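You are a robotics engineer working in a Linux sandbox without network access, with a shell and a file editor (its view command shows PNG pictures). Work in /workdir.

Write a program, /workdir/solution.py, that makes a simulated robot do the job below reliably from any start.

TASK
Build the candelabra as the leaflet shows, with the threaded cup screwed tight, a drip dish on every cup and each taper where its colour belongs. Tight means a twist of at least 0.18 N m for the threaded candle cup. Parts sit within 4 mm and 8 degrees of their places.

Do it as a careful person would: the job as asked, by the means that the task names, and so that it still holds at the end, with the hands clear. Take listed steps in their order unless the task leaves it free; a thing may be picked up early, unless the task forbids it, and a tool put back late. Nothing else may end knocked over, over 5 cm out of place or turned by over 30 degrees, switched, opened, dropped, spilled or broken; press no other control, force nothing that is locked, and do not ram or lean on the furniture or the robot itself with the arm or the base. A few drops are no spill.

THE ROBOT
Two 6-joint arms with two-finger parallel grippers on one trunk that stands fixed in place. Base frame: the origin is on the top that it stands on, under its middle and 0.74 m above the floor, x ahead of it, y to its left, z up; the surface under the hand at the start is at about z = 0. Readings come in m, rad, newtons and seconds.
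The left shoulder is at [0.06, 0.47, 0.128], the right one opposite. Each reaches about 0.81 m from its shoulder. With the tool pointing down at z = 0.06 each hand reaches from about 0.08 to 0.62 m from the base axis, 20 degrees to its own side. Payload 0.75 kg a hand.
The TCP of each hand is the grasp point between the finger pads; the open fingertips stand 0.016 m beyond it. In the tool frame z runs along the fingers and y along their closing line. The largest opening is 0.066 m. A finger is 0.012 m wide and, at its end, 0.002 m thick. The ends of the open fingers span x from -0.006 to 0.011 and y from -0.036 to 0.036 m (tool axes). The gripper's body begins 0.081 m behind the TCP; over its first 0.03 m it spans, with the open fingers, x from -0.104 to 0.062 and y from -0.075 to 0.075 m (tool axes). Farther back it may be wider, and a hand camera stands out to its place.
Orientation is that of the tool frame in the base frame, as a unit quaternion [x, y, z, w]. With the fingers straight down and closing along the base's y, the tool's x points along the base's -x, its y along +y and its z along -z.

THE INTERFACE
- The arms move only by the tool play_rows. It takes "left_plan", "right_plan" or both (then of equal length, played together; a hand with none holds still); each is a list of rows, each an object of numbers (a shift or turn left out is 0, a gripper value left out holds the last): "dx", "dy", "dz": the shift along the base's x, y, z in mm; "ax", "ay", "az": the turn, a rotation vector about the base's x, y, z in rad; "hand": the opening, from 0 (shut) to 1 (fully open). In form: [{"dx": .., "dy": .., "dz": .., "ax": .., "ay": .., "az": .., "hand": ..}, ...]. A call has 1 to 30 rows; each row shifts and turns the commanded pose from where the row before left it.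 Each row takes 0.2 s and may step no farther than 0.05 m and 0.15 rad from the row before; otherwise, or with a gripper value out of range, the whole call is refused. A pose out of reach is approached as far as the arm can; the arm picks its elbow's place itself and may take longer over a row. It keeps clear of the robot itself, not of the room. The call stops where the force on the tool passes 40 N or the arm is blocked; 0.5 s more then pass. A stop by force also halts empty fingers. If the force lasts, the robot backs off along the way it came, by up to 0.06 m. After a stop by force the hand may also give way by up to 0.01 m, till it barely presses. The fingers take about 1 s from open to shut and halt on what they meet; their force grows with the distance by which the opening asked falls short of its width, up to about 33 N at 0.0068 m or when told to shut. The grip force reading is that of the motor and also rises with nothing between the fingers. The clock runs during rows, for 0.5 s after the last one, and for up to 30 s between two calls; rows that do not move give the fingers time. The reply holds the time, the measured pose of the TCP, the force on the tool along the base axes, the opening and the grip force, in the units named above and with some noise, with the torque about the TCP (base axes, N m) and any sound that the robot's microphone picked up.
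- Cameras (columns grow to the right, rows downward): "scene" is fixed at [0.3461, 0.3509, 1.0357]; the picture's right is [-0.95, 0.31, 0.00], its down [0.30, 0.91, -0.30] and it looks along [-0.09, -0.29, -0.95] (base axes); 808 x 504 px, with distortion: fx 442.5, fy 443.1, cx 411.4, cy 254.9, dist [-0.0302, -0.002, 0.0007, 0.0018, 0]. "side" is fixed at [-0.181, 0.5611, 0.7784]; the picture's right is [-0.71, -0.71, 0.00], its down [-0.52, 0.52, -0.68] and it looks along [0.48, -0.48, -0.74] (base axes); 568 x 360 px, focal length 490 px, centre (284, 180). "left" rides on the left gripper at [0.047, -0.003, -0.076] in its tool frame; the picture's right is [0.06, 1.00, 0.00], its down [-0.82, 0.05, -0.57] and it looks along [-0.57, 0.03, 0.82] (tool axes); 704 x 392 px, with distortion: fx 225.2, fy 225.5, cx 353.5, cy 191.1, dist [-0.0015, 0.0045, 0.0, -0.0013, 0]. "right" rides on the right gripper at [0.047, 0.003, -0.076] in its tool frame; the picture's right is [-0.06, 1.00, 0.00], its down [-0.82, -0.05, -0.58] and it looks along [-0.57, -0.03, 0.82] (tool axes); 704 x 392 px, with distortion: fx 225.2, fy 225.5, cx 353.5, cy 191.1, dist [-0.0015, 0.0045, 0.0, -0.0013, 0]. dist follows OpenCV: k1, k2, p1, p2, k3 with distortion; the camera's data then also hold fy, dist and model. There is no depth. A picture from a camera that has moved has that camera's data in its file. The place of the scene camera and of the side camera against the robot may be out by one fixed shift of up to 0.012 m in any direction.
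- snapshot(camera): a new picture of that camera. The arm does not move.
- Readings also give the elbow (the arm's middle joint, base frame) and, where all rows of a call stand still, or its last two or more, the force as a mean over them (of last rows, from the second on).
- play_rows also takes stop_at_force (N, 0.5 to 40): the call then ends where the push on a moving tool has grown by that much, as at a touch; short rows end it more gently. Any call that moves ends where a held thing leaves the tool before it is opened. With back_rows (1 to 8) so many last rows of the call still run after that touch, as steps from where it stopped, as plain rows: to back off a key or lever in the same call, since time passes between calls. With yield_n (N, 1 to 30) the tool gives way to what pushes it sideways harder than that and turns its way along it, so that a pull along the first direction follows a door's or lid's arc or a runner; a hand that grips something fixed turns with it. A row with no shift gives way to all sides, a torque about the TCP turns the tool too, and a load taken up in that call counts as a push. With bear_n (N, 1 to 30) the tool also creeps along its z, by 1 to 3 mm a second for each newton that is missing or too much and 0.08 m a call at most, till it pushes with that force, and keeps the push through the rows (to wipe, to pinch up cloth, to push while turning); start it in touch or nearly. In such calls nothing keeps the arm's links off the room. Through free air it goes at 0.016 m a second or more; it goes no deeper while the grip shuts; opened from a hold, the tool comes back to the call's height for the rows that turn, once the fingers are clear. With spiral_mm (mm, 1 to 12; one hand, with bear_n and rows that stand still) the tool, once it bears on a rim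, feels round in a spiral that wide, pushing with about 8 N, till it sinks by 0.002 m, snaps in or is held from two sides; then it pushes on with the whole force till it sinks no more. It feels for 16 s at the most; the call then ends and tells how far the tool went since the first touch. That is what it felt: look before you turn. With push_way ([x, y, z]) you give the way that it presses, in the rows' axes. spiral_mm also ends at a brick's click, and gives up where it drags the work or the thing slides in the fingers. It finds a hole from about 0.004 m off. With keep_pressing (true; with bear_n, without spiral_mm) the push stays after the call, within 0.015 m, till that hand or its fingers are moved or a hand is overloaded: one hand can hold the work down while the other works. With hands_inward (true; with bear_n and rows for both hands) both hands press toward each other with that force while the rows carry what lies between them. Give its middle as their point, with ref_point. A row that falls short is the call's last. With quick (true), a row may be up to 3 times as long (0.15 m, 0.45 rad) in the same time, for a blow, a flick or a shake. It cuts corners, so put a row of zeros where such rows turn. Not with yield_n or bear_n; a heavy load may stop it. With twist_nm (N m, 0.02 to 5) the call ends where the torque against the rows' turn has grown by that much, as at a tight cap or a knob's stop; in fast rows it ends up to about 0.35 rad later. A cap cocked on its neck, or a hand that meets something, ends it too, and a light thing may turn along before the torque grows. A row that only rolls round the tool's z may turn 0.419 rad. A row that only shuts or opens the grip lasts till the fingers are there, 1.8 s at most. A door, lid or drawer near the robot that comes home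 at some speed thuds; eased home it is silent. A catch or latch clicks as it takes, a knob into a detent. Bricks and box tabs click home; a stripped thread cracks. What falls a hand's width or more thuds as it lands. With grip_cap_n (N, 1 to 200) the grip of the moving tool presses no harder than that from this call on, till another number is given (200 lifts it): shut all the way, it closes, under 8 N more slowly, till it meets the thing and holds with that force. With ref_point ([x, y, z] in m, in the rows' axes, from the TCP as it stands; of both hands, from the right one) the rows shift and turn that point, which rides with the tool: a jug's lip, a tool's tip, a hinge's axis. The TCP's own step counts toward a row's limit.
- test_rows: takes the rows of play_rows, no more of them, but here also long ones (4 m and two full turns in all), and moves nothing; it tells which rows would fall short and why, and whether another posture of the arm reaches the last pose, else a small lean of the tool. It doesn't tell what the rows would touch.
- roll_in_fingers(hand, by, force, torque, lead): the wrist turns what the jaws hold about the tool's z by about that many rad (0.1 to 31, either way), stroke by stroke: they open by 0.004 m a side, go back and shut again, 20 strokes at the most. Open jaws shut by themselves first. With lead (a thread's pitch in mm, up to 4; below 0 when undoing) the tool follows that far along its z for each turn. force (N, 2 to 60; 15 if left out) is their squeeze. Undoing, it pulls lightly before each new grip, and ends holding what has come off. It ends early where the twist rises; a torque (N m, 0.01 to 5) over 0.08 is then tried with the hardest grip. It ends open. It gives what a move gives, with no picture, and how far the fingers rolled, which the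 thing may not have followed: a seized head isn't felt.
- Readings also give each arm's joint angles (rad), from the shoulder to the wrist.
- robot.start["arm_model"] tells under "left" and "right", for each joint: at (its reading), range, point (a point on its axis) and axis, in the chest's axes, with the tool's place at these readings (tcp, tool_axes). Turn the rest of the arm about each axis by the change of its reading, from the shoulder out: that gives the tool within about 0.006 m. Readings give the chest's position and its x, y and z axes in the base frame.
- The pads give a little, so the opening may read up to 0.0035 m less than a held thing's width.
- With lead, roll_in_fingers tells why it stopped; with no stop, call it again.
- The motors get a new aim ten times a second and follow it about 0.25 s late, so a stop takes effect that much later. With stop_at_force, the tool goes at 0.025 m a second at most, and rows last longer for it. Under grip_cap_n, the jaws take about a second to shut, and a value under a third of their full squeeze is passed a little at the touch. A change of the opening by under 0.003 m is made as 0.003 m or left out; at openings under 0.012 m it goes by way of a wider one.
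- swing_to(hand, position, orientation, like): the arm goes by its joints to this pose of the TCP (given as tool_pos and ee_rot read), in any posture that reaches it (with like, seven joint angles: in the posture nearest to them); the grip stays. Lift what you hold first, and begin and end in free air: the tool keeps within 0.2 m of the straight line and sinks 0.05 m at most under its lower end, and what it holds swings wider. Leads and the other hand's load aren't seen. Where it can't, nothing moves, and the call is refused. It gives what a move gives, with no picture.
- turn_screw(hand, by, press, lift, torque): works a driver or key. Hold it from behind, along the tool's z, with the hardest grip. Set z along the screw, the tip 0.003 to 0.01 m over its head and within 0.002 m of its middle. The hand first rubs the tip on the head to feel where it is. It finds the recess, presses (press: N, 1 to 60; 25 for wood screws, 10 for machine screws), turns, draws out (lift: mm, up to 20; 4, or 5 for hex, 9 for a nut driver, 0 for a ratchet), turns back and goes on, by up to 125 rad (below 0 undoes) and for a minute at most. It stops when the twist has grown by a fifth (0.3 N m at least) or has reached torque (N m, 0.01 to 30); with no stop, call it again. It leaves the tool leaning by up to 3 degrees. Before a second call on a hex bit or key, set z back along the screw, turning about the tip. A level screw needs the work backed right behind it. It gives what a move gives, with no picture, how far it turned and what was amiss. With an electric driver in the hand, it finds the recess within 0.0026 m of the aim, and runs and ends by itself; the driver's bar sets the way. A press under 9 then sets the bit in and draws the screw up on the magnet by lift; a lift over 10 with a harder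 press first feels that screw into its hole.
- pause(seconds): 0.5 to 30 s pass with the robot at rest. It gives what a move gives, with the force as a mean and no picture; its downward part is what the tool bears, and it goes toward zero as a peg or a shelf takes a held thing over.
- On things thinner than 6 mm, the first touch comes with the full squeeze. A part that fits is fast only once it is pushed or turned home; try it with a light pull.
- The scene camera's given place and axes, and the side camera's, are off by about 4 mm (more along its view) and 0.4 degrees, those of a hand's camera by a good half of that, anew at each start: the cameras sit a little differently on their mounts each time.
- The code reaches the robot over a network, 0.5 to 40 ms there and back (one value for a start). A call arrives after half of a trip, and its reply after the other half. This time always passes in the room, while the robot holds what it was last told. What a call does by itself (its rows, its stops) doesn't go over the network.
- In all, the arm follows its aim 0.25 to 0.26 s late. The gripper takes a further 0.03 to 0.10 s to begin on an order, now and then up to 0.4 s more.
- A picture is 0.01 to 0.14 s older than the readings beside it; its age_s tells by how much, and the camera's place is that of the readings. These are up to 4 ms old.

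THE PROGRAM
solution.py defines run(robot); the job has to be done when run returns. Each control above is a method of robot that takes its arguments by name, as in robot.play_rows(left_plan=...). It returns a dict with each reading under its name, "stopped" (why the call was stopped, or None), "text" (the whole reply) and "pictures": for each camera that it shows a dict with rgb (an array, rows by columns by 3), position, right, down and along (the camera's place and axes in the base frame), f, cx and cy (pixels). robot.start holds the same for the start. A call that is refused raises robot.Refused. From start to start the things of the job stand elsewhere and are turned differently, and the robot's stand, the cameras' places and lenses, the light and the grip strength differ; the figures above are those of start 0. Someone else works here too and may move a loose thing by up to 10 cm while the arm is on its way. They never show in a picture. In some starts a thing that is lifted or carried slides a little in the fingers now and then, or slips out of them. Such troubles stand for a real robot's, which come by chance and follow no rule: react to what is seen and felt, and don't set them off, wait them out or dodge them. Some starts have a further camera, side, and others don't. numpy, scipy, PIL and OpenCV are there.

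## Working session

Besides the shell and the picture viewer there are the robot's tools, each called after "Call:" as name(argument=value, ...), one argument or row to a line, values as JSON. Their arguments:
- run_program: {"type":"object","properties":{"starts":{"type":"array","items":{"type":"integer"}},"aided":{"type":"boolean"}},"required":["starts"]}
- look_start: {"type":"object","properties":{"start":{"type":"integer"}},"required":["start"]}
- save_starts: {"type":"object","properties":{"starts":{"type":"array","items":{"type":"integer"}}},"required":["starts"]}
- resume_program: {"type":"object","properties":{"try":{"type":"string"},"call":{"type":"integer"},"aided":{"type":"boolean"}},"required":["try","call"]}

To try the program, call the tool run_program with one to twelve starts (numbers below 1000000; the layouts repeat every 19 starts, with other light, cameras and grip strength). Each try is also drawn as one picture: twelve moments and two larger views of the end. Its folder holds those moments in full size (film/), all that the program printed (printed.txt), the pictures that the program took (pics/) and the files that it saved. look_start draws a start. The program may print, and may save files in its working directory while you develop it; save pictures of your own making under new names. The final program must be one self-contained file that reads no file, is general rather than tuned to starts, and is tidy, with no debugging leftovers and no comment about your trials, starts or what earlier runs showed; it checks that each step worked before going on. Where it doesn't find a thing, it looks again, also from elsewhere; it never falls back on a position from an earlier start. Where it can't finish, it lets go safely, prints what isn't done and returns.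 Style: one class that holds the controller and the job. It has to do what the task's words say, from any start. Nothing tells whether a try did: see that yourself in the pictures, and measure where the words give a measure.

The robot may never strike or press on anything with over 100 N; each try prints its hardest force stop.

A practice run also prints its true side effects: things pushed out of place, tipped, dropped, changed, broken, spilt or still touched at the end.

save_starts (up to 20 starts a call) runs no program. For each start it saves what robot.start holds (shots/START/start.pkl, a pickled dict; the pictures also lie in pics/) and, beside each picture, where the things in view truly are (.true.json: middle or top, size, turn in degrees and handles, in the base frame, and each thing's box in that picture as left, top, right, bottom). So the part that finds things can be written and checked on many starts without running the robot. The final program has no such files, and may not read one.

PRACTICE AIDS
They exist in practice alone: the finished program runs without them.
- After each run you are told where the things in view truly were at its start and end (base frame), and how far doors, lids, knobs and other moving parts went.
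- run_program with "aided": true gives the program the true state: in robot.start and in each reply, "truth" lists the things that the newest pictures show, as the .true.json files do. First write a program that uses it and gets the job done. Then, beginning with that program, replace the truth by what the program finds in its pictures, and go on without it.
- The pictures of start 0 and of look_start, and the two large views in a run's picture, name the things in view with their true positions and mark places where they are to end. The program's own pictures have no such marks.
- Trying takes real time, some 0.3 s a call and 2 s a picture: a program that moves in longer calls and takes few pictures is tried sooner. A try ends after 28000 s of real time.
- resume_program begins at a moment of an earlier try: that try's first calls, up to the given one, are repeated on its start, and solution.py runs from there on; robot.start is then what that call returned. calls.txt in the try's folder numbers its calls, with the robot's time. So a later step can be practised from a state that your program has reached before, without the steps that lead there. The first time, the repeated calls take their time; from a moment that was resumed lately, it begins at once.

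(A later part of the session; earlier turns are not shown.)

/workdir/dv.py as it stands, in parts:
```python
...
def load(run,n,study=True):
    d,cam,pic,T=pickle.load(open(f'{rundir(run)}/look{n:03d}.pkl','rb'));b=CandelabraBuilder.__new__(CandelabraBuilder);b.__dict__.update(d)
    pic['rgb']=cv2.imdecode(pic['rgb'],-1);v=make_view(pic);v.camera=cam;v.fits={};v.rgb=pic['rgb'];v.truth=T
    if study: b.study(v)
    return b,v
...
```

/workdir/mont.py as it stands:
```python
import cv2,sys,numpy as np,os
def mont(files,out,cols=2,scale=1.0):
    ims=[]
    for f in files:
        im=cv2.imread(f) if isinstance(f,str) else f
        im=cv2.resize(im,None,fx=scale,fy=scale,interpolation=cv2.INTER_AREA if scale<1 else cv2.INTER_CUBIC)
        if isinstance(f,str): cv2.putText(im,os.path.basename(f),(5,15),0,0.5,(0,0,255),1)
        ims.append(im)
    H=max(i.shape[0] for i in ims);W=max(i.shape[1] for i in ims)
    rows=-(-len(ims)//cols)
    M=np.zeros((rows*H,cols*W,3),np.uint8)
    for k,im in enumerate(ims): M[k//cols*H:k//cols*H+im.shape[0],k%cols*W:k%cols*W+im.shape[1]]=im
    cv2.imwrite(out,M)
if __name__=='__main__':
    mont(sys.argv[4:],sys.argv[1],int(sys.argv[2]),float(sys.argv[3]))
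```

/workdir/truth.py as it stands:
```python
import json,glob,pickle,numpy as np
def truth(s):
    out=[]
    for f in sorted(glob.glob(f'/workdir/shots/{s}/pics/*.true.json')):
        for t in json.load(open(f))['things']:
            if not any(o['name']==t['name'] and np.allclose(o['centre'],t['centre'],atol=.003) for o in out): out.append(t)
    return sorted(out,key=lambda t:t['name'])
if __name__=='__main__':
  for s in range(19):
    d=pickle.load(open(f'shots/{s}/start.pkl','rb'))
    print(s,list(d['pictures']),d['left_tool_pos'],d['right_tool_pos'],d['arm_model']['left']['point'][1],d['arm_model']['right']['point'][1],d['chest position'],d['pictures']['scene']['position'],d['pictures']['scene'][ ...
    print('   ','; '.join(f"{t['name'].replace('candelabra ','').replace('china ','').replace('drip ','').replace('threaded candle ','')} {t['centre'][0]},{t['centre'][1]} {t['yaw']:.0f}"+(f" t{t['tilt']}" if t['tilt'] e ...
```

```bash
cd /workdir && cat src/p2.py src/p3.py; cat dv.py
```

```text
def ring(radius, z, count=40):
    angles = np.arange(count) * 2 * np.pi / count
    return np.c_[radius * np.cos(angles), radius * np.sin(angles), np.full(count, z)]


def lathe(profile, count=40):
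    return np.array([ring(radius, z, count) for radius, z in profile])


def square_ring(half, z):
    points = ring(1, z)
    points[:, :2] *= half / np.abs(points[:, :2]).max(axis=1, keepdims=True)
    return points


def octagon(half, flat, z):
    quarter = [np.array([[half, -flat, z], [half, flat, z]])]
    return np.vstack([moved(turn(0, 0, side * np.pi / 2), quarter[0]) for side in range(4)])


def prism(sections):
    """A closed solid through rectangles (x0, x1, y0, y1, z)."""
    rings = np.array([[[x1, y0, z], [x1, y1, z], [x0, y1, z], [x0, y0, z]] for x0, x1, y0, y1, z in sections], float)
    return np.array([np.tile(rings[0].mean(axis=0), (4, 1)), *rings, np.tile(rings[-1].mean(axis=0), (4, 1))])


def branch_lofts(reach):
    """An arm of the candelabra: a hub with a square hole, two curved rods and two cups."""
    hub = np.array([square_ring(8.25, 18.1), square_ring(8.25, 2), square_ring(10.25, 0), ring(17.2, 0),
                    ring(17.2, 18.1), square_ring(8.25, 18.1)])
    cup = lathe([(0, 0), (8.5, 0), (8.5, 11.3), (19.1, 18.7), (19.1, 20.2), (13.5, 20.2), (13.5, 46),
                 (10.6, 46), (10.6, 22), (0, 22)], 32)
    along = np.r_[17 + (reach - 17) * np.array([0, 0.12, 0.25, 0.4, 0.55, 0.7]), reach - 8]
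    heights = np.array([11.9, 16, 19.6, 17.4, 13.3, 9.9, 7])
    slopes = np.arctan(np.gradient(heights, along))
    rod = np.array([moved(shift(x, 0, z) @ turn(0, np.pi / 2 - slope, 0), ring(3.75, 0, 16))
                    for x, z, slope in zip(along, heights, slopes)])
    return [hub, cup + [reach, 0, 0], cup - [reach, 0, 0], rod, rod * [-1, -1, 1]]


def lofts_of(kind):
    """The surfaces of a kind of thing in mm, each a stack of closed rings."""
    if kind in ("long arm", "short arm"):
        return branch_lofts(110 if kind == "long arm" else 80)
    if kind.endswith("finger") or kind.endswith("fingertip"):
        lofts = [prism([(-11.9, 20.3, 0, 27.9, -44), (-1.8, 8.15, 0, 1.75, 16)]),
                 prism([(-16, 28, 0, 34, -66), (-14, 28, 0, 34, -52), (-11, 17, 0, 34, -40)])]
        if kind.endswith("tip"):
            lofts = [prism([(-8.2, 15.8, 0, 18.3, -22), (-1.8, 8.15, 0, 1.75, 16)])[1:]]
        return lofts if kind.startswith("first") else [(loft * [1, -1, 1])[:, ::-1] for loft in lofts]
    return {
        "foot": [lathe([(0, 0), (56, 0), (66.3, 6.2), (56, 12.5), (56, 17.5), (13.8, 37.4), (12.5, 47), (20, 62.2),
                        (12.3, 74.8), (12.3, 77.8), (19.1, 82.5), (19.1, 87.6), (0, 87.6)], 48)],
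        "post": [np.array([octagon(7.95, 6.5, 0), octagon(7.95, 6.5, 63.4), octagon(5.9, 4.4, 67.7),
                           octagon(0, 0, 67.7)]), lathe([(3.7, 67.7), (3.7, 80.7), (2, 82), (0, 82)], 16)],
        "bead": [lathe([(10.6, 24), (10.6, 0), (16.5, 0), (19.7, 6), (20.3, 12), (19.7, 18), (16.5, 24), (10.6, 24)])],
        "collar": [lathe([(10.8, 9.6), (10.8, 0), (21.9, 0), (21.9, 9.6), (10.8, 9.6)])],
        "cup": [lathe([(0, 10), (3.5, 10), (3.5, 1.5), (5.4, 0), (14.9, 0), (14.9, 13.2), (19, 17.1), (19, 20.2),
                       (13.55, 20.2), (13.55, 46), (10.6, 46), (10.6, 22), (0, 22)])],
        "dish": [lathe([(14.6, 1.6), (14.6, 0), (17, 0), (27.3, 8.7), (24.9, 8.7), (23.6, 4.8), (21.8, 2.7),
                        (19.5, 1.7), (14.6, 1.6)])],
        "taper": [lathe([(0, 0), (10, 0), (9.1, 106), (1.6, 120), (0, 120)], 32)],
        "rack": [prism([(-23.5, 23.5, -130, 130, 0), (-23.5, 23.5, -130, 130, 30)])],
        "leaflet": [prism([(0, 3, -210, 210, 0), (155, 158, -210, 210, 252)])],
        "trunk": [np.concatenate([lathe([(0, 0), (50, 0), (50, 35), (35, 80)], 16),
                                  lathe([(35, 600), (0, 600)], 16) - [165, 0, 0]])],
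    }[kind]


def surface_points(corners, spacing):
    """Points at about the given spacing on quadrilaterals."""
    points = []
    for a, b, c, d in corners:
        counts = [int(np.linalg.norm(side) / spacing) + 2 for side in (np.maximum(abs(b - a), abs(c - d)), d - a)]
        u, v = np.linspace(0, 1, counts[0])[:, None, None], np.linspace(0, 1, counts[1])[None, :, None]
        points.append(((a + u * (b - a)) * (1 - v) + (d + u * (c - d)) * v).reshape(-1, 3))
    points = np.vstack(points)
    return points[np.unique(np.round(points / spacing), axis=0, return_index=True)[1]]


@lru_cache(maxsize=None)
def shape_of(kind):
    """The mesh of a kind of thing in metres, with its edges and a cloud of points on its surface."""
    vertices, quads = np.zeros((0, 3)), []
    for loft in lofts_of(kind):
        index = len(vertices) + np.arange(loft.shape[0] * loft.shape[1]).reshape(loft.shape[:2])
        after = np.roll(index, -1, axis=1)
        quads.append(np.stack([index[:-1], after[:-1], after[1:], index[1:]], axis=-1).reshape(-1, 4))
        vertices = np.vstack([vertices, loft.reshape(-1, 3) * MM])
    quads = np.vstack(quads)
    corners = vertices[quads]
    normals = np.cross(corners[:, 2] - corners[:, 0], corners[:, 3] - corners[:, 1])
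    normals /= np.linalg.norm(normals, axis=1, keepdims=True)
    same = np.unique(np.round(vertices * 1e6) + 0.0, axis=0, return_inverse=True)[1].ravel()
    ends = np.c_[quads.ravel(), np.roll(quads, -1, axis=1).ravel()]
    key = same[ends].min(axis=1) * len(vertices) + same[ends].max(axis=1)
    order = np.argsort(key, kind="stable")
    order = order[same[ends[order, 0]] != same[ends[order, 1]]]
    shared = np.flatnonzero(np.diff(key[order]) == 0)
    faces = np.c_[order[shared], order[shared + 1]] // 4
    creased = (normals[faces[:, 0]] * normals[faces[:, 1]]).sum(axis=1) < np.cos(28 * DEGREE)
    low, high = vertices.min(axis=0), vertices.max(axis=0)
    return Record(vertices=vertices, quads=quads, normals=normals, centres=corners.mean(axis=1), faces=faces,
                  edges=ends[order[shared]], creased=creased, middle=(low + high) / 2,
                  radius=np.linalg.norm(high - low) / 2,
                  cloud=surface_points(corners, (10 if kind in ("leaflet", "trunk") else 4) * MM))


def make_view(picture):
    """A picture with its lens, its gradients and its colours against the table's green."""
    rgb = picture["rgb"].astype(np.float32)
    image, soft = cv2.GaussianBlur(rgb, (0, 0), 0.7), cv2.GaussianBlur(rgb, (0, 0), 1.2)
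    across, down = cv2.Sobel(soft, -1, 1, 0) / 8, cv2.Sobel(soft, -1, 0, 1) / 8
    red, green, blue = np.moveaxis(np.log(image + 5), 2, 0)
    tints = np.dstack([red - green, blue - green, green])
    table = (tints[..., 0] < -0.1) & (tints[..., 1] < -0.05) & (tints[..., 1] > -0.45)
    tints -= np.median(tints[table], axis=0) if table.mean() > 0.01 else np.float32([-0.25, -0.17, 5.0])
    return Record(image=image, tints=tints, size=np.array(rgb.shape[1::-1]), colours={},
                  gradients=np.dstack([(a * b).sum(axis=2) for a, b in ((across, across), (across, down), (down, down))]),
                  focal=np.array([picture["f"], picture.get("fy", picture["f"])]),
                  centre=np.array([picture["cx"], picture["cy"]]) - 0.5, lens=np.array(picture.get("dist", np.zeros(5))))


def camera_pose(picture):
    pose = shift(*picture["position"])
    left, _, right = np.linalg.svd(np.array([picture["right"], picture["down"], picture["along"]], float).T)
    pose[:3, :3] = left @ right
    return pose


def colour_map(view, colour):
    """For each pixel, how likely it shows the colour rather than the table or anything else."""
    def closeness(name):
        nearest = np.inf
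        for start, end in np.float32(COLOURS[name]) / COLOUR_SPREAD:
            offset, way = view.tints / COLOUR_SPREAD - start, end - start
            offset -= np.clip(offset @ way / (way @ way), 0, 1)[..., None] * way
            nearest = np.minimum(nearest, np.einsum("ijk,ijk->ij", offset, offset))
        return np.exp(-nearest / 2)

    if "table" not in view.colours:
        view.colours["table"] = closeness("table")
    if colour not in view.colours:
        own = closeness(colour)
        view.colours[colour] = own / (own + view.colours["table"] + 0.08)
    return view.colours[colour]


def project(view, points):
    """The pixels of points that are given in the camera's frame."""
    depth = np.maximum(points[..., 2], 1e-3)
    x, y = points[..., 0] / depth, points[..., 1] / depth
    k1, k2, p1, p2, k3 = view.lens
    square = np.minimum(x * x + y * y, 4)
    gain = 1 + square * (k1 + square * (k2 + square * k3))
    return np.stack([x * gain + 2 * p1 * x * y + p2 * (square + 2 * x * x),
                     y * gain + 2 * p2 * x * y + p1 * (square + 2 * y * y)], axis=-1) * view.focal + view.centre


def in_picture(view, points, border=4):
    pixels = project(view, points)
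    return (points[..., 2] > 0.02) & (pixels > border).all(axis=-1) & (pixels < view.size - border - 1).all(axis=-1)


def sample(image, pixels):
    return cv2.remap(image, np.float32(pixels), None, cv2.INTER_LINEAR, borderMode=cv2.BORDER_CONSTANT)


def screen(shape, pose):
    """The faces of a shape that look at the camera; `pose` is in the camera's frame."""
    normals = shape.normals @ pose[:3, :3].T
    corners = moved(pose, shape.vertices)[shape.quads]
    offsets = (normals * corners.mean(axis=1)).sum(axis=1)
    front = (offsets < 0) & (corners[..., 2] > 0.005).all(axis=1)
    flat = corners[front, :, :2] / corners[front, :, 2:]
    return Record(flat=flat, low=flat.min(axis=1), high=flat.max(axis=1), normals=normals[front], offsets=offsets[front])


def hidden(screens, points):
    """Which points, given in the camera's frame, lie behind one of the screens."""
    result = np.zeros(len(points), bool)
    flat = points[:, :2] / points[:, 2:]
    for faces in screens:
        if not len(faces.flat):
            continue
        near = np.flatnonzero(((flat > faces.low.min(axis=0)) & (flat < faces.high.max(axis=0))).all(axis=1) & ~result)
        x, y = flat[near, :1], flat[near, 1:]
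        point, face = np.nonzero((x >= faces.low[:, 0]) & (x <= faces.high[:, 0])
                                 & (y >= faces.low[:, 1]) & (y <= faces.high[:, 1]))
        point, corners = near[point], faces.flat[face]
        sides, arrows = np.roll(corners, -1, axis=1) - corners, flat[point, None] - corners
        inside = (sides[..., 0] * arrows[..., 1] - sides[..., 1] * arrows[..., 0] <= 1e-12).all(axis=1)
        share = faces.offsets[face] / np.minimum((points[point] * faces.normals[face]).sum(axis=1), -1e-12)
        result[point[inside & ((1 - share) * np.linalg.norm(points[point], axis=1) > 1.2 * MM)]] = True
    return result


def contour(view, shape, pose, screens, most=400):
    """Visible points on a shape's silhouette and creases, with their outward normals in the picture."""
    front = ((inverse(pose)[:3, 3] - shape.centres) * shape.normals).sum(axis=1)[shape.faces] > 0
    rim = front[:, 0] != front[:, 1]
    vertices = moved(pose, shape.vertices)
    chosen = np.flatnonzero((rim | front[:, 0] & shape.creased) & (vertices[shape.edges, 2] > 0.02).all(axis=1))
    ends = project(view, vertices)[shape.edges[chosen]]
    lengths = np.minimum(np.linalg.norm(ends[:, 1] - ends[:, 0], axis=1), 400) + 1e-9
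    step = max(2.0, lengths.sum() / most / 2)
    marks = np.arange(step / 2, lengths.sum(), step)
    which = np.searchsorted(np.cumsum(lengths), marks)
    share = ((np.cumsum(lengths)[which] - marks) / lengths[which])[:, None]
    chosen = chosen[which]
    start, end = vertices[shape.edges[chosen, 0]], vertices[shape.edges[chosen, 1]]
    points = start * share + end * (1 - share)
    keep = in_picture(view, points)
    keep[keep] = ~hidden([screen(shape, pose), *screens], points[keep])
    chosen, points, tangents = chosen[keep], points[keep], (end - start)[keep]
    pixels = project(view, points)
    normals = (project(view, points + 1e-3 * tangents) - pixels)[:, ::-1] * [1, -1]
    normals /= np.linalg.norm(normals, axis=1, keepdims=True) + 1e-12
    outward = shape.normals[shape.faces[chosen]].sum(axis=1) @ pose[:3, :3].T
    normals[((project(view, points + 1e-5 * outward) - pixels) * normals).sum(axis=1) < 0] *= -1
    beside = points + np.c_[2 * normals / view.focal * points[:, 2:], np.zeros(len(points))]
    return Record(points=moved(inverse(pose), points), normals=normals, rim=rim[chosen],
                  outline=rim[chosen] & ~hidden([screen(shape, pose)], 3 * beside))


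def likeness(view, colours, line, pixels):
    """Scores placings (rows of pixels) of a contour by the colour step and the edge along it."""
    inner, outer = sample(colours, pixels - 1.3 * line.normals), sample(colours, pixels + 1.7 * line.normals)
    x, y = line.normals.T
    strength = np.einsum("ijk,jk->ij", sample(view.gradients, pixels), np.float32(np.c_[x * x, 2 * x * y, y * y]))
    edge = np.sqrt(np.clip(strength, 0, 100)) / 10
    step = (inner - outer) @ line.outline / max(line.outline.sum(), 0.2 * len(x))
    return (step + edge[:, line.rim].sum(axis=1) / max(line.rim.sum(), 1)) / 2


def nearest_edges(view, pixels, normals, reach):
    """How far along its normal the likeliest edge lies from each pixel, and how strong that edge is."""
    steps = np.arange(-reach - 1, reach + 1.01, 0.5)
    lines = pixels[:, None] + steps[:, None] * normals[:, None]
    profile = sum(sample(view.image, lines + side * normals[:, None, ::-1] * [1, -1]) for side in (-1, 0, 1)) / 3
    slope = np.linalg.norm(profile[:, 2:] - profile[:, :-2], axis=2)
    before, peak, after, steps = slope[:, :-2], slope[:, 1:-1], slope[:, 2:], steps[2:-2]
    merit = ((peak >= before) & (peak > after)) * np.minimum(peak, 40) * np.exp(-0.5 * (steps / (0.6 * reach)) ** 2)
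    best = np.arange(len(merit)), merit.argmax(axis=1)
    fraction = (before - after)[best] / np.minimum((before - 2 * peak + after)[best], -1e-6)
    return steps[best[1]] + 0.25 * np.clip(fraction, -1, 1), np.where(merit[best] > 0, peak[best], 0)


def pixel_jacobian(view, pose, points):
    """How the pixels of a shape's points move with a twist of its pose."""
    seen = moved(pose, points)
    by_shift = np.stack([project(view, seen + 1e-6 * axis) - project(view, seen) for axis in np.eye(3)], axis=2) * 1e6
    return np.dstack([by_shift, np.cross((seen - pose[:3, 3])[:, None], by_shift)])


def edge_evidence(view, pose, line, reach):
    """The normal equations that pull a contour onto the picture's edges, and the share that lies on them."""
    pixels = project(view, moved(pose, line.points))
    gaps, strengths = nearest_edges(view, pixels, line.normals, reach)
    weights = np.clip((strengths - 3) / 12, 0, 1) / (1 + (gaps / (0.3 * reach)) ** 2) ** 2
    rows = np.einsum("ij,ijk->ik", line.normals, pixel_jacobian(view, pose, line.points))
    agreement = ((np.abs(gaps) < 0.9) & (strengths > 4))[line.rim].sum() / max(line.rim.sum(), 1)
    return rows.T @ (rows * weights[:, None]), rows.T @ (gaps * weights), agreement, weights.mean()


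def rests_of(kind, fallen):
    """The poses in which a kind of thing may rest over the origin of the table."""
    def spun(pose, span, step):
        return [turn(0, 0, angle * DEGREE) @ pose for angle in np.arange(-span / 2, span / 2, step)]

    def lying(radius, length):
        return shift(-length / 2, 0, radius) @ turn(0, np.pi / 2, 0)

    upright = np.eye(4)
    rests = {"long arm": spun(upright, 180, 4), "short arm": spun(upright, 180, 5), "rack": spun(upright, 180, 4),
             "leaflet": spun(upright, 80, 2), "cup": spun(lying(19 * MM, 46 * MM), 360, 15) + [upright],
             "taper": [shift(0, 0, 8 * MM)]}.get(kind, [upright])
    if fallen:
        rests = rests + {"taper": spun(lying(10 * MM, 120 * MM), 360, 8),
                         "bead": spun(lying(20 * MM, 24 * MM), 180, 20)}.get(kind, [])
    return rests


def likely_poses(view, to_camera, colours, kind, rests, count):
    """The poses on the table in which a shape covers its colour best, and no more than that."""
    shape = shape_of(kind)
    step = (8 if kind == "leaflet" else 3) * MM
    spots = np.stack(np.meshgrid(*[np.arange(low, high, step) for low, high in TABLE], [0.0]), axis=-1).reshape(-1, 3)
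    inside = shape.cloud[np.linspace(0, len(shape.cloud) - 1, 48).astype(int)]
    nearby = cv2.dilate(colours, np.ones((7, 7), np.uint8))
    middles = moved(to_camera, spots + moved(rests[0], shape.middle) * [kind == "leaflet", 0, 1])
    pixels = np.clip(project(view, middles), 0, view.size - 1).astype(int)
    spots = spots[in_picture(view, middles, 0) & (nearby[pixels[:, 1], pixels[:, 0]] > 0.4)][:30000]
    if not len(spots):
        return []
    ways = ring(1, 0, 16)
    scores = []
    for rest in rests:
        cloud = moved(rest, shape.cloud)
        around = cloud[(cloud @ ways.T).argmax(axis=0)] + 9 * MM * ways
        probes = np.vstack([moved(rest, inside), around]) @ to_camera[:3, :3].T
        values = sample(colours, project(view, np.float32(moved(to_camera, spots)[:, None] + probes)))
        scores.append(values[:, :len(inside)].mean(axis=1) - 0.8 * values[:, len(inside):].mean(axis=1))
    best, scores, poses = np.argmax(scores, axis=0), np.max(scores, axis=0), []
    while len(poses) < count and scores.max() > 0.15:
        peak = scores.argmax()
        poses.append(shift(*spots[peak]) @ rests[best[peak]])
        scores[np.linalg.norm(spots - spots[peak], axis=1) < 15 * MM] = 0
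    return poses


def align(view, colours, shape, pose, prior, screens):
    """Fits a shape to the picture from a pose in the camera's frame that is known to the covariance `prior`."""
    line = contour(view, shape, pose, screens, most=150)
    if line.rim.sum() < 12:
        return None
    motion = pixel_jacobian(view, pose, line.points)
    values, vectors = np.linalg.eigh(prior)
    root, twist = vectors * np.sqrt(np.maximum(values, 0)), np.zeros(6)
    blur = np.sqrt(((motion @ root) ** 2).sum(axis=(1, 2)).mean())
    if blur > 1.2:
        pixels, random, draw = project(view, moved(pose, line.points)), np.random.default_rng(0), np.zeros(6)
        for scale, count in ((1.4, 60 * blur ** 2), (min(1.0, 4 / blur), 500), (min(0.5, 1.5 / blur), 300)):
            draws = np.vstack([draw, draw + scale * random.standard_normal((int(min(count, 6000)), 6))])
            shifts = np.float32(draws @ root.T) @ np.float32(motion.reshape(-1, 6).T)
            scores = likeness(view, colours, line, np.float32(pixels) + shifts.reshape(len(draws), -1, 2))
            draw = draws[np.argmax(scores - 0.004 * (draws ** 2).sum(axis=1))]
        twist = root @ draw
    for reaches in ((4, 3, 3), (2, 2, 2)):
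        line = contour(view, shape, nudged(pose, twist), screens)
        if line.rim.sum() < 12:
            return None
        for reach in reaches:
            weight, pull, agreement, support = edge_evidence(view, nudged(pose, twist), line, reach)
            pull = pull + weight @ twist
            twist = prior @ np.linalg.solve(np.eye(6) + weight @ prior, pull)
    pose = nudged(pose, twist)
    pixels = project(view, moved(pose, line.points))[None]
    inner = pixels[:, line.rim] - 1.5 * line.normals[line.rim]
    return Record(pose=pose, weight=weight, pull=pull - weight @ twist, agreement=agreement, size=line.rim.sum(),
                  support=support, score=likeness(view, colours, line, pixels)[0], colour=sample(colours, inner).mean(),
                  table=sample(view.colours["table"], inner).mean())


@lru_cache(maxsize=None)
def hand_spheres(opening):
    """Spheres (x, y, z, radius) that cover the gripper, for an opening in whole mm."""
    finger = shape_of("first finger").cloud
    finger = finger[np.unique(np.round(finger / (7 * MM)), axis=0, return_index=True)[1]]
    finger = np.c_[finger + [0, opening * MM / 2, 0], np.zeros(len(finger))]
    spheres = [finger, finger * [1, -1, 1, 1], [[0, 0, z, 0.04] for z in (-0.14, -0.17, -0.2)]]
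    for box in (((-32, 32), (-75, 75), (-125, -76)), ((-104, -30), (-28, 28), (-150, -81)),
                ((30, 66), (-25, 25), (-120, -66))):
        grid = np.meshgrid(*[np.linspace(low + 10, high - 10, (high - low) // 20 + 1) for low, high in box], [14])
        spheres.append(np.stack(grid, axis=-1).reshape(-1, 4) * MM)
    return np.vstack(spheres)


def link_spheres(points):
    """Spheres that cover the upper arm and the forearm."""
    centres = np.vstack([np.linspace(points[1], points[2], 8), np.linspace(points[2], points[3], 9)])
    return np.c_[centres, np.full(len(centres), 0.045)]


def placed(pose, spheres):
    return np.c_[moved(pose, spheres[:, :3]), spheres[:, 3]]


def clearance(obstacles, spheres, floor=0.0):
    """The smallest gap between the spheres and the obstacles or the table, up to some 40 mm."""
    gaps = obstacles.query(spheres[:, :3], distance_upper_bound=0.09)[0] - spheres[:, 3]
    return min(gaps.min(), (spheres[:, 2] - spheres[:, 3]).min() - floor, 0.04)


def strain(angles):
    """How awkward a posture is; infinite beyond the joints' limits."""
    margins = np.minimum(angles - JOINT_LOW, JOINT_HIGH - angles)
    if margins.min() < 0:
        return np.inf
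    return np.exp(-margins / 0.2).sum() + 0.15 * angles[3] ** 2 + 0.08 * angles[5] ** 2


def grasps_of(kind, upright=False):
    """The ways to hold a part: the tool's pose in the part's frame, and how much each is disliked."""
    _, heights, depth = GRIPS[kind]
    if upright:
        return [(shift(0, 0, heights[0] * MM) @ pointing(0) @ shift(0, 0, depth * MM - FINGERTIP), 0.0)]
    tilts = (-55, -45, -35, 0, 35, 45, 55, 90, -90) if kind == "cup" else (-20, 0, 15, 27, 40, 52)
    azimuths = range(-90, 90, 15) if kind.endswith("arm") else (0,)
    return [(turn(0, 0, azimuth * DEGREE) @ shift(0, 0, height * MM) @ pointing(tilt * DEGREE)
             @ shift(-2 * MM, 0, depth * MM - FINGERTIP),
             0.1 * rank + (kind != "cup") * ((tilt - 25) / 25) ** 2 + 0.5 * (azimuth / 90) ** 2)
            for rank, height in enumerate(heights) for tilt in tilts for azimuth in azimuths]


def spins_of(kind):
    """The turns about its own axis that leave a part as it is."""
    return [turn(0, 0, angle * DEGREE) for angle in range(0, 360, 180 if kind.endswith("arm") else 15)]


def opening_for(kind):
    return min(GRIPS[kind][0] + 20, int(FULL_OPENING / MM))


import pickle,json,time,sys,glob
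for f in sorted(glob.glob('/workdir/src/p?.py')): pass
exec(compile(''.join(open(f).read() for f in sorted(glob.glob('/workdir/src/p?.py'))),'/workdir/all.py','exec'));open('/workdir/all.py','w').write(''.join(open(f).read() for f in sorted(glob.glob('/workdir/src/p?.py'))))
from truth import truth
from mont import mont
np.set_printoptions(precision=2,suppress=True,linewidth=170)
TN={'foot':'candelabra foot','long arm':'long candelabra arm','short arm':'short candelabra arm','bead':'china bead','collar':'china collar','dish':'drip dish','cup':'threaded candle cup'}
def tname(t): return t.colour+' taper' if t.kind=='taper' else TN.get(t.kind)
def terr(T,thing,pose):
    c=moved(pose,shape_of(thing.kind).middle);d=[np.linalg.norm((c-t['centre'])[:2]) for t in T if t['name']==tname(thing)]
    return min(d)*1000 if d else -1
def overlay(b,view,s=1):
    im=cv2.resize(np.uint8(view.image[:,:,::-1]),None,fx=s,fy=s,interpolation=cv2.INTER_CUBIC);S=b.screens(view);E=inverse(b.pose_of(view.camera))
    for t in b.known()+(view.camera.parent.fingers if view.camera.parent else []):
        P=E@b.pose_of(t);l=contour(view,shape_of(t.kind),P,[f for k,f in S.items() if k!=id(t)]);f=view.fits.get(id(t))
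        for x,y in (project(view,moved(P,l.points))+.5)*s-.5: im[int(y+.5):int(y+.5)+1+(s>2),int(x+.5):int(x+.5)+1+(s>2)]=(255,0,0) if f is None else (255,0,255) if f.good else (0,0,255)
    return im
import os
def rundir(r): return sorted(glob.glob(f'/workdir/runs/{r}*'))[0] if not os.path.isdir(str(r)) else r
def load(run,n,study=True):
    d,cam,pic,T=pickle.load(open(f'{rundir(run)}/look{n:03d}.pkl','rb'));b=CandelabraBuilder.__new__(CandelabraBuilder);b.__dict__.update(d)
    pic['rgb']=cv2.imdecode(pic['rgb'],-1);v=make_view(pic);v.camera=cam;v.fits={};v.rgb=pic['rgb'];v.truth=T
    if study: b.study(v)
    return b,v
def looks(run): return sorted(int(f[-7:-4]) for f in glob.glob(rundir(run)+'/look*.pkl'))
def zoom(b,v,point,half,size=300,plain=False,flip=False):
    X=moved(inverse(b.pose_of(v.camera)),np.array(point));c=project(v,X);r=half*v.focal[0]/X[2];s=size/2/r
    im=cv2.warpAffine(v.rgb[:,:,::-1],np.array([[s,0,size/2-c[0]*s],[0,s,size/2-c[1]*s]]),(size,size),flags=cv2.INTER_CUBIC)
    if not plain:
      S=b.screens(v);E=inverse(b.pose_of(v.camera))
      for t in b.known()+(v.camera.parent.fingers if v.camera.parent else []):
        P=E@b.pose_of(t);l=contour(v,shape_of(t.kind),P,[f for k,f in S.items() if k!=id(t)]);f=v.fits.get(id(t))
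        for (x,y),rim in zip((project(v,moved(P,l.points))-c)*s+size/2,l.rim):
            if 0<x<size-1 and 0<y<size-1: im[int(y):int(y)+2,int(x):int(x)+2]=(255,255,0) if f is None else ((255,0,255) if rim else (255,0,0)) if f.good else (0,0,255)
    return im
def mid(b,t): return moved(b.pose_of(t),shape_of(t.kind).middle)
```

```bash
cd /workdir && cat > a20.py <<'EOF'
from dv import *
C=pickle.load(open('runs/011_start3/calls.pkl','rb'))
print(len(C))
for i,(n,kw,r) in enumerate(C[:14]):
    k=[x for x in kw if x.endswith('plan')][0];h=k[:-5]
    print(i,n,h,len(kw[k]),{a:round(b,4) for a,b in kw[k][-1].items()})
    print('   ',r['text'][:700].replace('\n',' | '))
EOF
python a20.py | cut -c1-900 | head -40
```

```text
97
0 play_rows right 30 {'dx': -10.8111, 'dy': -7.2323, 'dz': -2.6728, 'ax': -0.0006, 'ay': -0.0003, 'az': -0.0164}
    time_s: 6.6 | left_tool_pos: [0.3638, 0.2072, 0.2303] | left_ee_rot: [0.0, 1.0, 0.003, -0.003] | left_wrist_force: [1.1, -1.1, 2.1] | left_ft_torque: [0.11, 0.05, -0.03] | left_finger_gap: 0.0659 | left_gripper_force: 0.0 | left_joint angles: [0.712, 0.15, 0.0, 1.374, 0.0, 1.627, 0.712] | left_elbow: [0.1381, 0.4019, 0.4161] | right_tool_pos: [0.2582, -0.5489, 0.2948] | right_ee_rot: [0.233, 0.973, 0.008, 0.005] | right_wrist_force: [4.7, -1.1, 4.2] | right_ft_torque: [0.03, -0.02, -0.02] | right_finger_gap: 0.0659 | right_gripper_force: 0.1 | right_joint angles: [-0.394, -0.459, 0.0, 1.791, 0.017, 1.803, 0.077] | right_elbow: [-0.0129, -0.439, 0.423] | right joints allow a turn about the tool's z of: [2.967, -3.142] | chest p
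1 play_rows right 3 {'dx': -11.0513, 'dy': -4.6768, 'dz': -3.2922, 'ax': -0.0007, 'ay': -0.0002, 'az': -0.0164}
    time_s: 7.7 | left_tool_pos: [0.3638, 0.2072, 0.2302] | left_ee_rot: [0.0, 1.0, 0.003, -0.003] | left_wrist_force: [2.3, -1.1, 0.9] | left_ft_torque: [0.13, 0.08, -0.03] | left_finger_gap: 0.0659 | left_gripper_force: 0.0 | left_joint angles: [0.712, 0.15, 0.0, 1.374, 0.0, 1.627, 0.712] | left_elbow: [0.1381, 0.4019, 0.4161] | right_tool_pos: [0.2251, -0.5668, 0.2862] | right_ee_rot: [0.258, 0.966, 0.008, 0.005] | right_wrist_force: [4.0, -0.3, 4.2] | right_ft_torque: [0.1, 0.17, -0.01] | right_finger_gap: 0.0659 | right_gripper_force: 0.0 | right_joint angles: [-0.548, -0.534, 0.0, 1.871, 0.017, 1.801, -0.023] | right_elbow: [-0.0269, -0.4171, 0.4171] | right joints allow a turn about the tool's z of: [2.967, -2.967] | chest 
2 play_rows left 12 {'dx': -9.1649, 'dy': -13.3428, 'dz': 2.6858, 'ax': -0.0232, 'ay': -0.0462, 'az': -0.0927}
    time_s: 10.7 | left_tool_pos: [0.3002, 0.0496, 0.2341] | left_ee_rot: [0.511, 0.833, -0.119, 0.178] | left_wrist_force: [5.4, -7.1, 2.2] | left_ft_torque: [0.12, 0.07, 0.03] | left_finger_gap: 0.0659 | left_gripper_force: 0.0 | left_joint angles: [1.033, 0.141, 0.0, 1.433, 0.049, 1.138, -0.077] | left_elbow: [0.1118, 0.383, 0.4169] | right_tool_pos: [0.2242, -0.567, 0.2857] | right_ee_rot: [0.259, 0.966, 0.008, 0.004] | right_wrist_force: [3.4, -1.1, 2.4] | right_ft_torque: [0.06, 0.16, -0.02] | right_finger_gap: 0.0659 | right_gripper_force: 0.1 | right_joint angles: [-0.552, -0.536, 0.0, 1.874, 0.017, 1.799, -0.023] | right_elbow: [-0.027, -0.417, 0.416] | left joints allow a turn about the tool's z of: [2.967, -3.142] | che
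3 play_rows left 2 {'dx': -0.9229, 'dy': 0.4208, 'dz': 6.3371, 'ax': -0.0114, 'ay': -0.0246, 'az': 0.0041}
    time_s: 11.6 | left_tool_pos: [0.2988, 0.0488, 0.2401] | left_ee_rot: [0.512, 0.829, -0.12, 0.19] | left_wrist_force: [4.1, -6.3, 2.2] | left_ft_torque: [0.11, 0.12, -0.03] | left_finger_gap: 0.0659 | left_gripper_force: 0.1 | left_joint angles: [1.042, 0.126, 0.0, 1.44, 0.037, 1.124, -0.072] | left_elbow: [0.109, 0.3859, 0.418] | right_tool_pos: [0.2241, -0.567, 0.2856] | right_ee_rot: [0.259, 0.966, 0.008, 0.004] | right_wrist_force: [2.3, -0.5, 3.1] | right_ft_torque: [0.07, 0.12, 0.01] | right_finger_gap: 0.0659 | right_gripper_force: 0.0 | right_joint angles: [-0.552, -0.536, 0.0, 1.876, 0.017, 1.799, -0.023] | right_elbow: [-0.027, -0.417, 0.416] | left joints allow a turn about the tool's z of: [2.967, -3.142] | chest p
4 play_rows left 2 {'dx': 0.5291, 'dy': 1.1831, 'dz': 0.233, 'ax': 0.0039, 'ay': -0.004, 'az': 0.0076}
    time_s: 12.5 | left_tool_pos: [0.2994, 0.0503, 0.2403] | left_ee_rot: [0.509, 0.831, -0.115, 0.193] | left_wrist_force: [4.2, -7.7, 2.5] | left_ft_torque: [0.08, 0.1, -0.02] | left_finger_gap: 0.0659 | left_gripper_force: 0.0 | left_joint angles: [1.044, 0.122, 0.0, 1.443, 0.023, 1.124, -0.061] | left_elbow: [0.108, 0.387, 0.4179] | right_tool_pos: [0.2241, -0.567, 0.2856] | right_ee_rot: [0.26, 0.966, 0.008, 0.004] | right_wrist_force: [3.2, -1.4, 3.3] | right_ft_torque: [0.06, 0.11, -0.02] | right_finger_gap: 0.0659 | right_gripper_force: 0.1 | right_joint angles: [-0.552, -0.536, 0.0, 1.876, 0.017, 1.799, -0.023] | right_elbow: [-0.027, -0.417, 0.416] | left joints allow a turn about the tool's z of: [2.967, -2.967] | chest
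5 play_rows left 2 {'dx': 1.0351, 'dy': 3.6239, 'dz': -1.4157, 'ax': 0.0204, 'ay': -0.0057, 'az': 0.0004}
    time_s: 13.4 | left_tool_pos: [0.2991, 0.0497, 0.2415] | left_ee_rot: [0.509, 0.83, -0.115, 0.197] | left_wrist_force: [5.0, -8.1, 2.5] | left_ft_torque: [-0.05, 0.02, -0.04] | left_finger_gap: 0.0659 | left_gripper_force: 0.1 | left_joint angles: [1.047, 0.119, 0.0, 1.447, 0.017, 1.117, -0.058] | left_elbow: [0.1069, 0.3882, 0.4191] | right_tool_pos: [0.224, -0.567, 0.2855] | right_ee_rot: [0.26, 0.966, 0.008, 0.004] | right_wrist_force: [2.2, -0.5, 3.0] | right_ft_torque: [0.04, 0.13, -0.03] | right_finger_gap: 0.0659 | right_gripper_force: 0.1 | right_joint angles: [-0.552, -0.538, 0.0, 1.876, 0.017, 1.799, -0.023] | right_elbow: [-0.0271, -0.416, 0.416] | left joints allow a turn about the tool's z of: [2.967, -2.967] | ch
6 play_rows left 2 {'dx': 1.0268, 'dy': 3.6256, 'dz': -1.4287, 'ax': 0.0204, 'ay': -0.0057, 'az': 0.0003}
    time_s: 14.3 | left_tool_pos: [0.2972, 0.0503, 0.241] | left_ee_rot: [0.51, 0.83, -0.117, 0.192] | left_wrist_force: [2.0, -4.5, 0.0] | left_ft_torque: [-0.15, -0.03, 0.01] | left_finger_gap: 0.0659 | left_gripper_force: 0.0 | left_joint angles: [1.047, 0.119, 0.0, 1.447, 0.023, 1.124, -0.058] | left_elbow: [0.1069, 0.3882, 0.4191] | right_tool_pos: [0.2239, -0.5669, 0.2854] | right_ee_rot: [0.26, 0.966, 0.008, 0.004] | right_wrist_force: [2.7, -1.5, 3.1] | right_ft_torque: [0.09, 0.1, -0.01] | right_finger_gap: 0.0659 | right_gripper_force: 0.1 | right_joint angles: [-0.552, -0.538, 0.0, 1.876, 0.017, 1.799, -0.023] | right_elbow: [-0.0271, -0.416, 0.416] | left joints allow a turn about the tool's z of: [2.967, -2.967] | che
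7 play_rows left 2 {'dx': 1.0287, 'dy': 3.6169, 'dz': -1.4336, 'ax': 0.0204, 'ay': -0.0057, 'az': 0.0004}
    time_s: 15.2 | left_tool_pos: [0.298, 0.0499, 0.2417] | left_ee_rot: [0.509, 0.83, -0.117, 0.195] | left_wrist_force: [2.4, -2.8, -1.2] | left_ft_torque: [-0.19, -0.04, -0.02] | left_finger_gap: 0.0659 | left_gripper_force: 0.0 | left_joint angles: [1.047, 0.119, 0.0, 1.447, 0.021, 1.119, -0.058] | left_elbow: [0.1069, 0.3882, 0.4191] | right_tool_pos: [0.2239, -0.5669, 0.2854] | right_ee_rot: [0.26, 0.966, 0.008, 0.004] | right_wrist_force: [3.7, -1.1, 2.3] | right_ft_torque: [0.04, 0.1, 0.01] | right_finger_gap: 0.0659 | right_gripper_force: 0.0 | right_joint angles: [-0.552, -0.538, 0.0, 1.878, 0.017, 1.799, -0.023] | right_elbow: [-0.0271, -0.416, 0.416] | left joints allow a turn about the tool's z of: [2.967, -2.967] | c
8 play_rows left 2 {'dx': 1.0284, 'dy': 3.6223, 'dz': -1.429, 'ax': 0.0204, 'ay': -0.0057, 'az': 0.0003}
    time_s: 16.1 | left_tool_pos: [0.2973, 0.0496, 0.2415] | left_ee_rot: [0.509, 0.83, -0.118, 0.195] | left_wrist_force: [2.8, -4.0, 0.1] | left_ft_torque: [-0.11, -0.11, 0.0] | left_finger_gap: 0.0659 | left_gripper_force: 0.0 | left_joint angles: [1.049, 0.117, 0.0, 1.447, 0.021, 1.119, -0.058] | left_elbow: [0.1069, 0.3882, 0.4191] | right_tool_pos: [0.2238, -0.5669, 0.2853] | right_ee_rot: [0.26, 0.966, 0.008, 0.004] | right_wrist_force: [3.6, -1.3, 2.5] | right_ft_torque: [0.06, 0.12, -0.03] | right_finger_gap: 0.0659 | right_gripper_force: 0.0 | right_joint angles: [-0.552, -0.538, 0.0, 1.878, 0.017, 1.799, -0.023] | right_elbow: [-0.0271, -0.416, 0.416] | left joints allow a turn about the tool's z of: [2.967, -2.967] | c
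9 play_rows left 2 {'dx': 1.0268, 'dy': 3.6162, 'dz': -1.4377, 'ax': 0.0204, 'ay': -0.0057, 'az': 0.0003}
    time_s: 17.1 | left_tool_pos: [0.2973, 0.0502, 0.2428] | left_ee_rot: [0.509, 0.83, -0.118, 0.193] | left_wrist_force: [0.6, -0.5, -2.6] | left_ft_torque: [-0.14, -0.04, 0.02] | left_finger_gap: 0.0659 | left_gripper_force: 0.1 | left_joint angles: [1.045, 0.117, 0.0, 1.443, 0.028, 1.126, -0.061] | left_elbow: [0.1069, 0.3882, 0.4191] | right_tool_pos: [0.2238, -0.5669, 0.2853] | right_ee_rot: [0.26, 0.966, 0.008, 0.004] | right_wrist_force: [3.4, -1.5, 1.5] | right_ft_torque: [0.06, 0.05, -0.04] | right_finger_gap: 0.0659 | right_gripper_force: 0.0 | right_joint angles: [-0.552, -0.538, 0.0, 1.878, 0.017, 1.799, -0.023] | right_elbow: [-0.0271, -0.416, 0.416] | left joints allow a turn about the tool's z of: [2.967, -2.967]
10 play_rows left 2 {'dx': 1.0346, 'dy': 3.6284, 'dz': -1.4123, 'ax': 0.0204, 'ay': -0.0057, 'az': 0.0004}
    time_s: 18.0 | left_tool_pos: [0.2989, 0.0509, 0.243] | left_ee_rot: [0.51, 0.83, -0.115, 0.196] | left_wrist_force: [2.0, -2.8, -2.8] | left_ft_torque: [-0.17, -0.04, 0.01] | left_finger_gap: 0.0659 | left_gripper_force: 0.1 | left_joint angles: [1.045, 0.117, 0.0, 1.443, 0.017, 1.126, -0.061] | left_elbow: [0.1069, 0.3882, 0.4191] | right_tool_pos: [0.2237, -0.5669, 0.2852] | right_ee_rot: [0.26, 0.966, 0.008, 0.004] | right_wrist_force: [2.8, -0.6, 0.8] | right_ft_torque: [0.04, 0.11, -0.03] | right_finger_gap: 0.0659 | right_gripper_force: 0.1 | right_joint angles: [-0.552, -0.538, 0.0, 1.878, 0.017, 1.799, -0.023] | right_elbow: [-0.0271, -0.416, 0.416] | left joints allow a turn about the tool's z of: [2.967, -2.967] | c
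11 play_rows left 2 {'dx': 1.0266, 'dy': 3.6237, 'dz': -1.4307, 'ax': 0.0204, 'ay': -0.0057, 'az': 0.0003}
    time_s: 18.9 | left_tool_pos: [0.2971, 0.0499, 0.2432] | left_ee_rot: [0.509, 0.83, -0.119, 0.194] | left_wrist_force: [3.1, -4.2, -0.2] | left_ft_torque: [-0.16, -0.05, -0.02] | left_finger_gap: 0.0659 | left_gripper_force: 0.1 | left_joint angles: [1.047, 0.117, 0.0, 1.443, 0.026, 1.124, -0.061] | left_elbow: [0.1072, 0.3891, 0.419] | right_tool_pos: [0.2237, -0.5669, 0.2852] | right_ee_rot: [0.26, 0.966, 0.008, 0.004] | right_wrist_force: [3.3, -2.2, 0.7] | right_ft_torque: [0.04, 0.08, -0.01] | right_finger_gap: 0.0659 | right_gripper_force: 0.1 | right_joint angles: [-0.552, -0.538, 0.0, 1.878, 0.017, 1.798, -0.023] | right_elbow: [-0.0271, -0.416, 0.416] | left joints allow a turn about the tool's z of: [2.967, -2.967]
12 play_rows left 2 {'dx': 1.0311, 'dy': 3.6245, 'dz': -1.4222, 'ax': 0.0204, 'ay': -0.0057, 'az': 0.0004}
    time_s: 19.8 | left_tool_pos: [0.2983, 0.0501, 0.2437] | left_ee_rot: [0.51, 0.829, -0.117, 0.197] | left_wrist_force: [3.6, -6.1, 1.0] | left_ft_torque: [-0.14, -0.05, -0.01] | left_finger_gap: 0.0659 | left_gripper_force: 0.0 | left_joint angles: [1.047, 0.117, 0.0, 1.443, 0.019, 1.121, -0.061] | left_elbow: [0.1072, 0.3891, 0.419] | right_tool_pos: [0.2237, -0.5668, 0.2852] | right_ee_rot: [0.26, 0.966, 0.008, 0.004] | right_wrist_force: [1.7, -1.3, 1.1] | right_ft_torque: [0.05, 0.07, -0.03] | right_finger_gap: 0.0659 | right_gripper_force: 0.0 | right_joint angles: [-0.552, -0.538, 0.0, 1.878, 0.017, 1.798, -0.023] | right_elbow: [-0.0271, -0.416, 0.416] | left joints allow a turn about the tool's z of: [2.967, -2.967] | 
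13 play_rows left 2 {'dx': 1.0327, 'dy': 3.6205, 'dz': -1.4232, 'ax': 0.0204, 'ay': -0.0057, 'az': 0.0004}
    time_s: 20.7 | left_tool_pos: [0.2979, 0.0503, 0.2437] | left_ee_rot: [0.51, 0.829, -0.117, 0.196] | left_wrist_force: [2.0, -1.7, -1.3] | left_ft_torque: [-0.19, -0.06, 0.02] | left_finger_gap: 0.0659 | left_gripper_force: 0.1 | left_joint angles: [1.047, 0.115, 0.0, 1.443, 0.021, 1.122, -0.061] | left_elbow: [0.1072, 0.3891, 0.419] | right_tool_pos: [0.224, -0.5668, 0.2851] | right_ee_rot: [0.26, 0.966, 0.008, 0.005] | right_wrist_force: [1.8, -1.7, 1.3] | right_ft_torque: [0.03, 0.07, -0.05] | right_finger_gap: 0.0659 | right_gripper_force: 0.0 | right_joint angles: [-0.552, -0.539, 0.0, 1.878, 0.017, 1.798, -0.023] | right_elbow: [-0.0281, -0.416, 0.416] | left joints allow a turn about the tool's z of: [2.967, -2.967] | c
```

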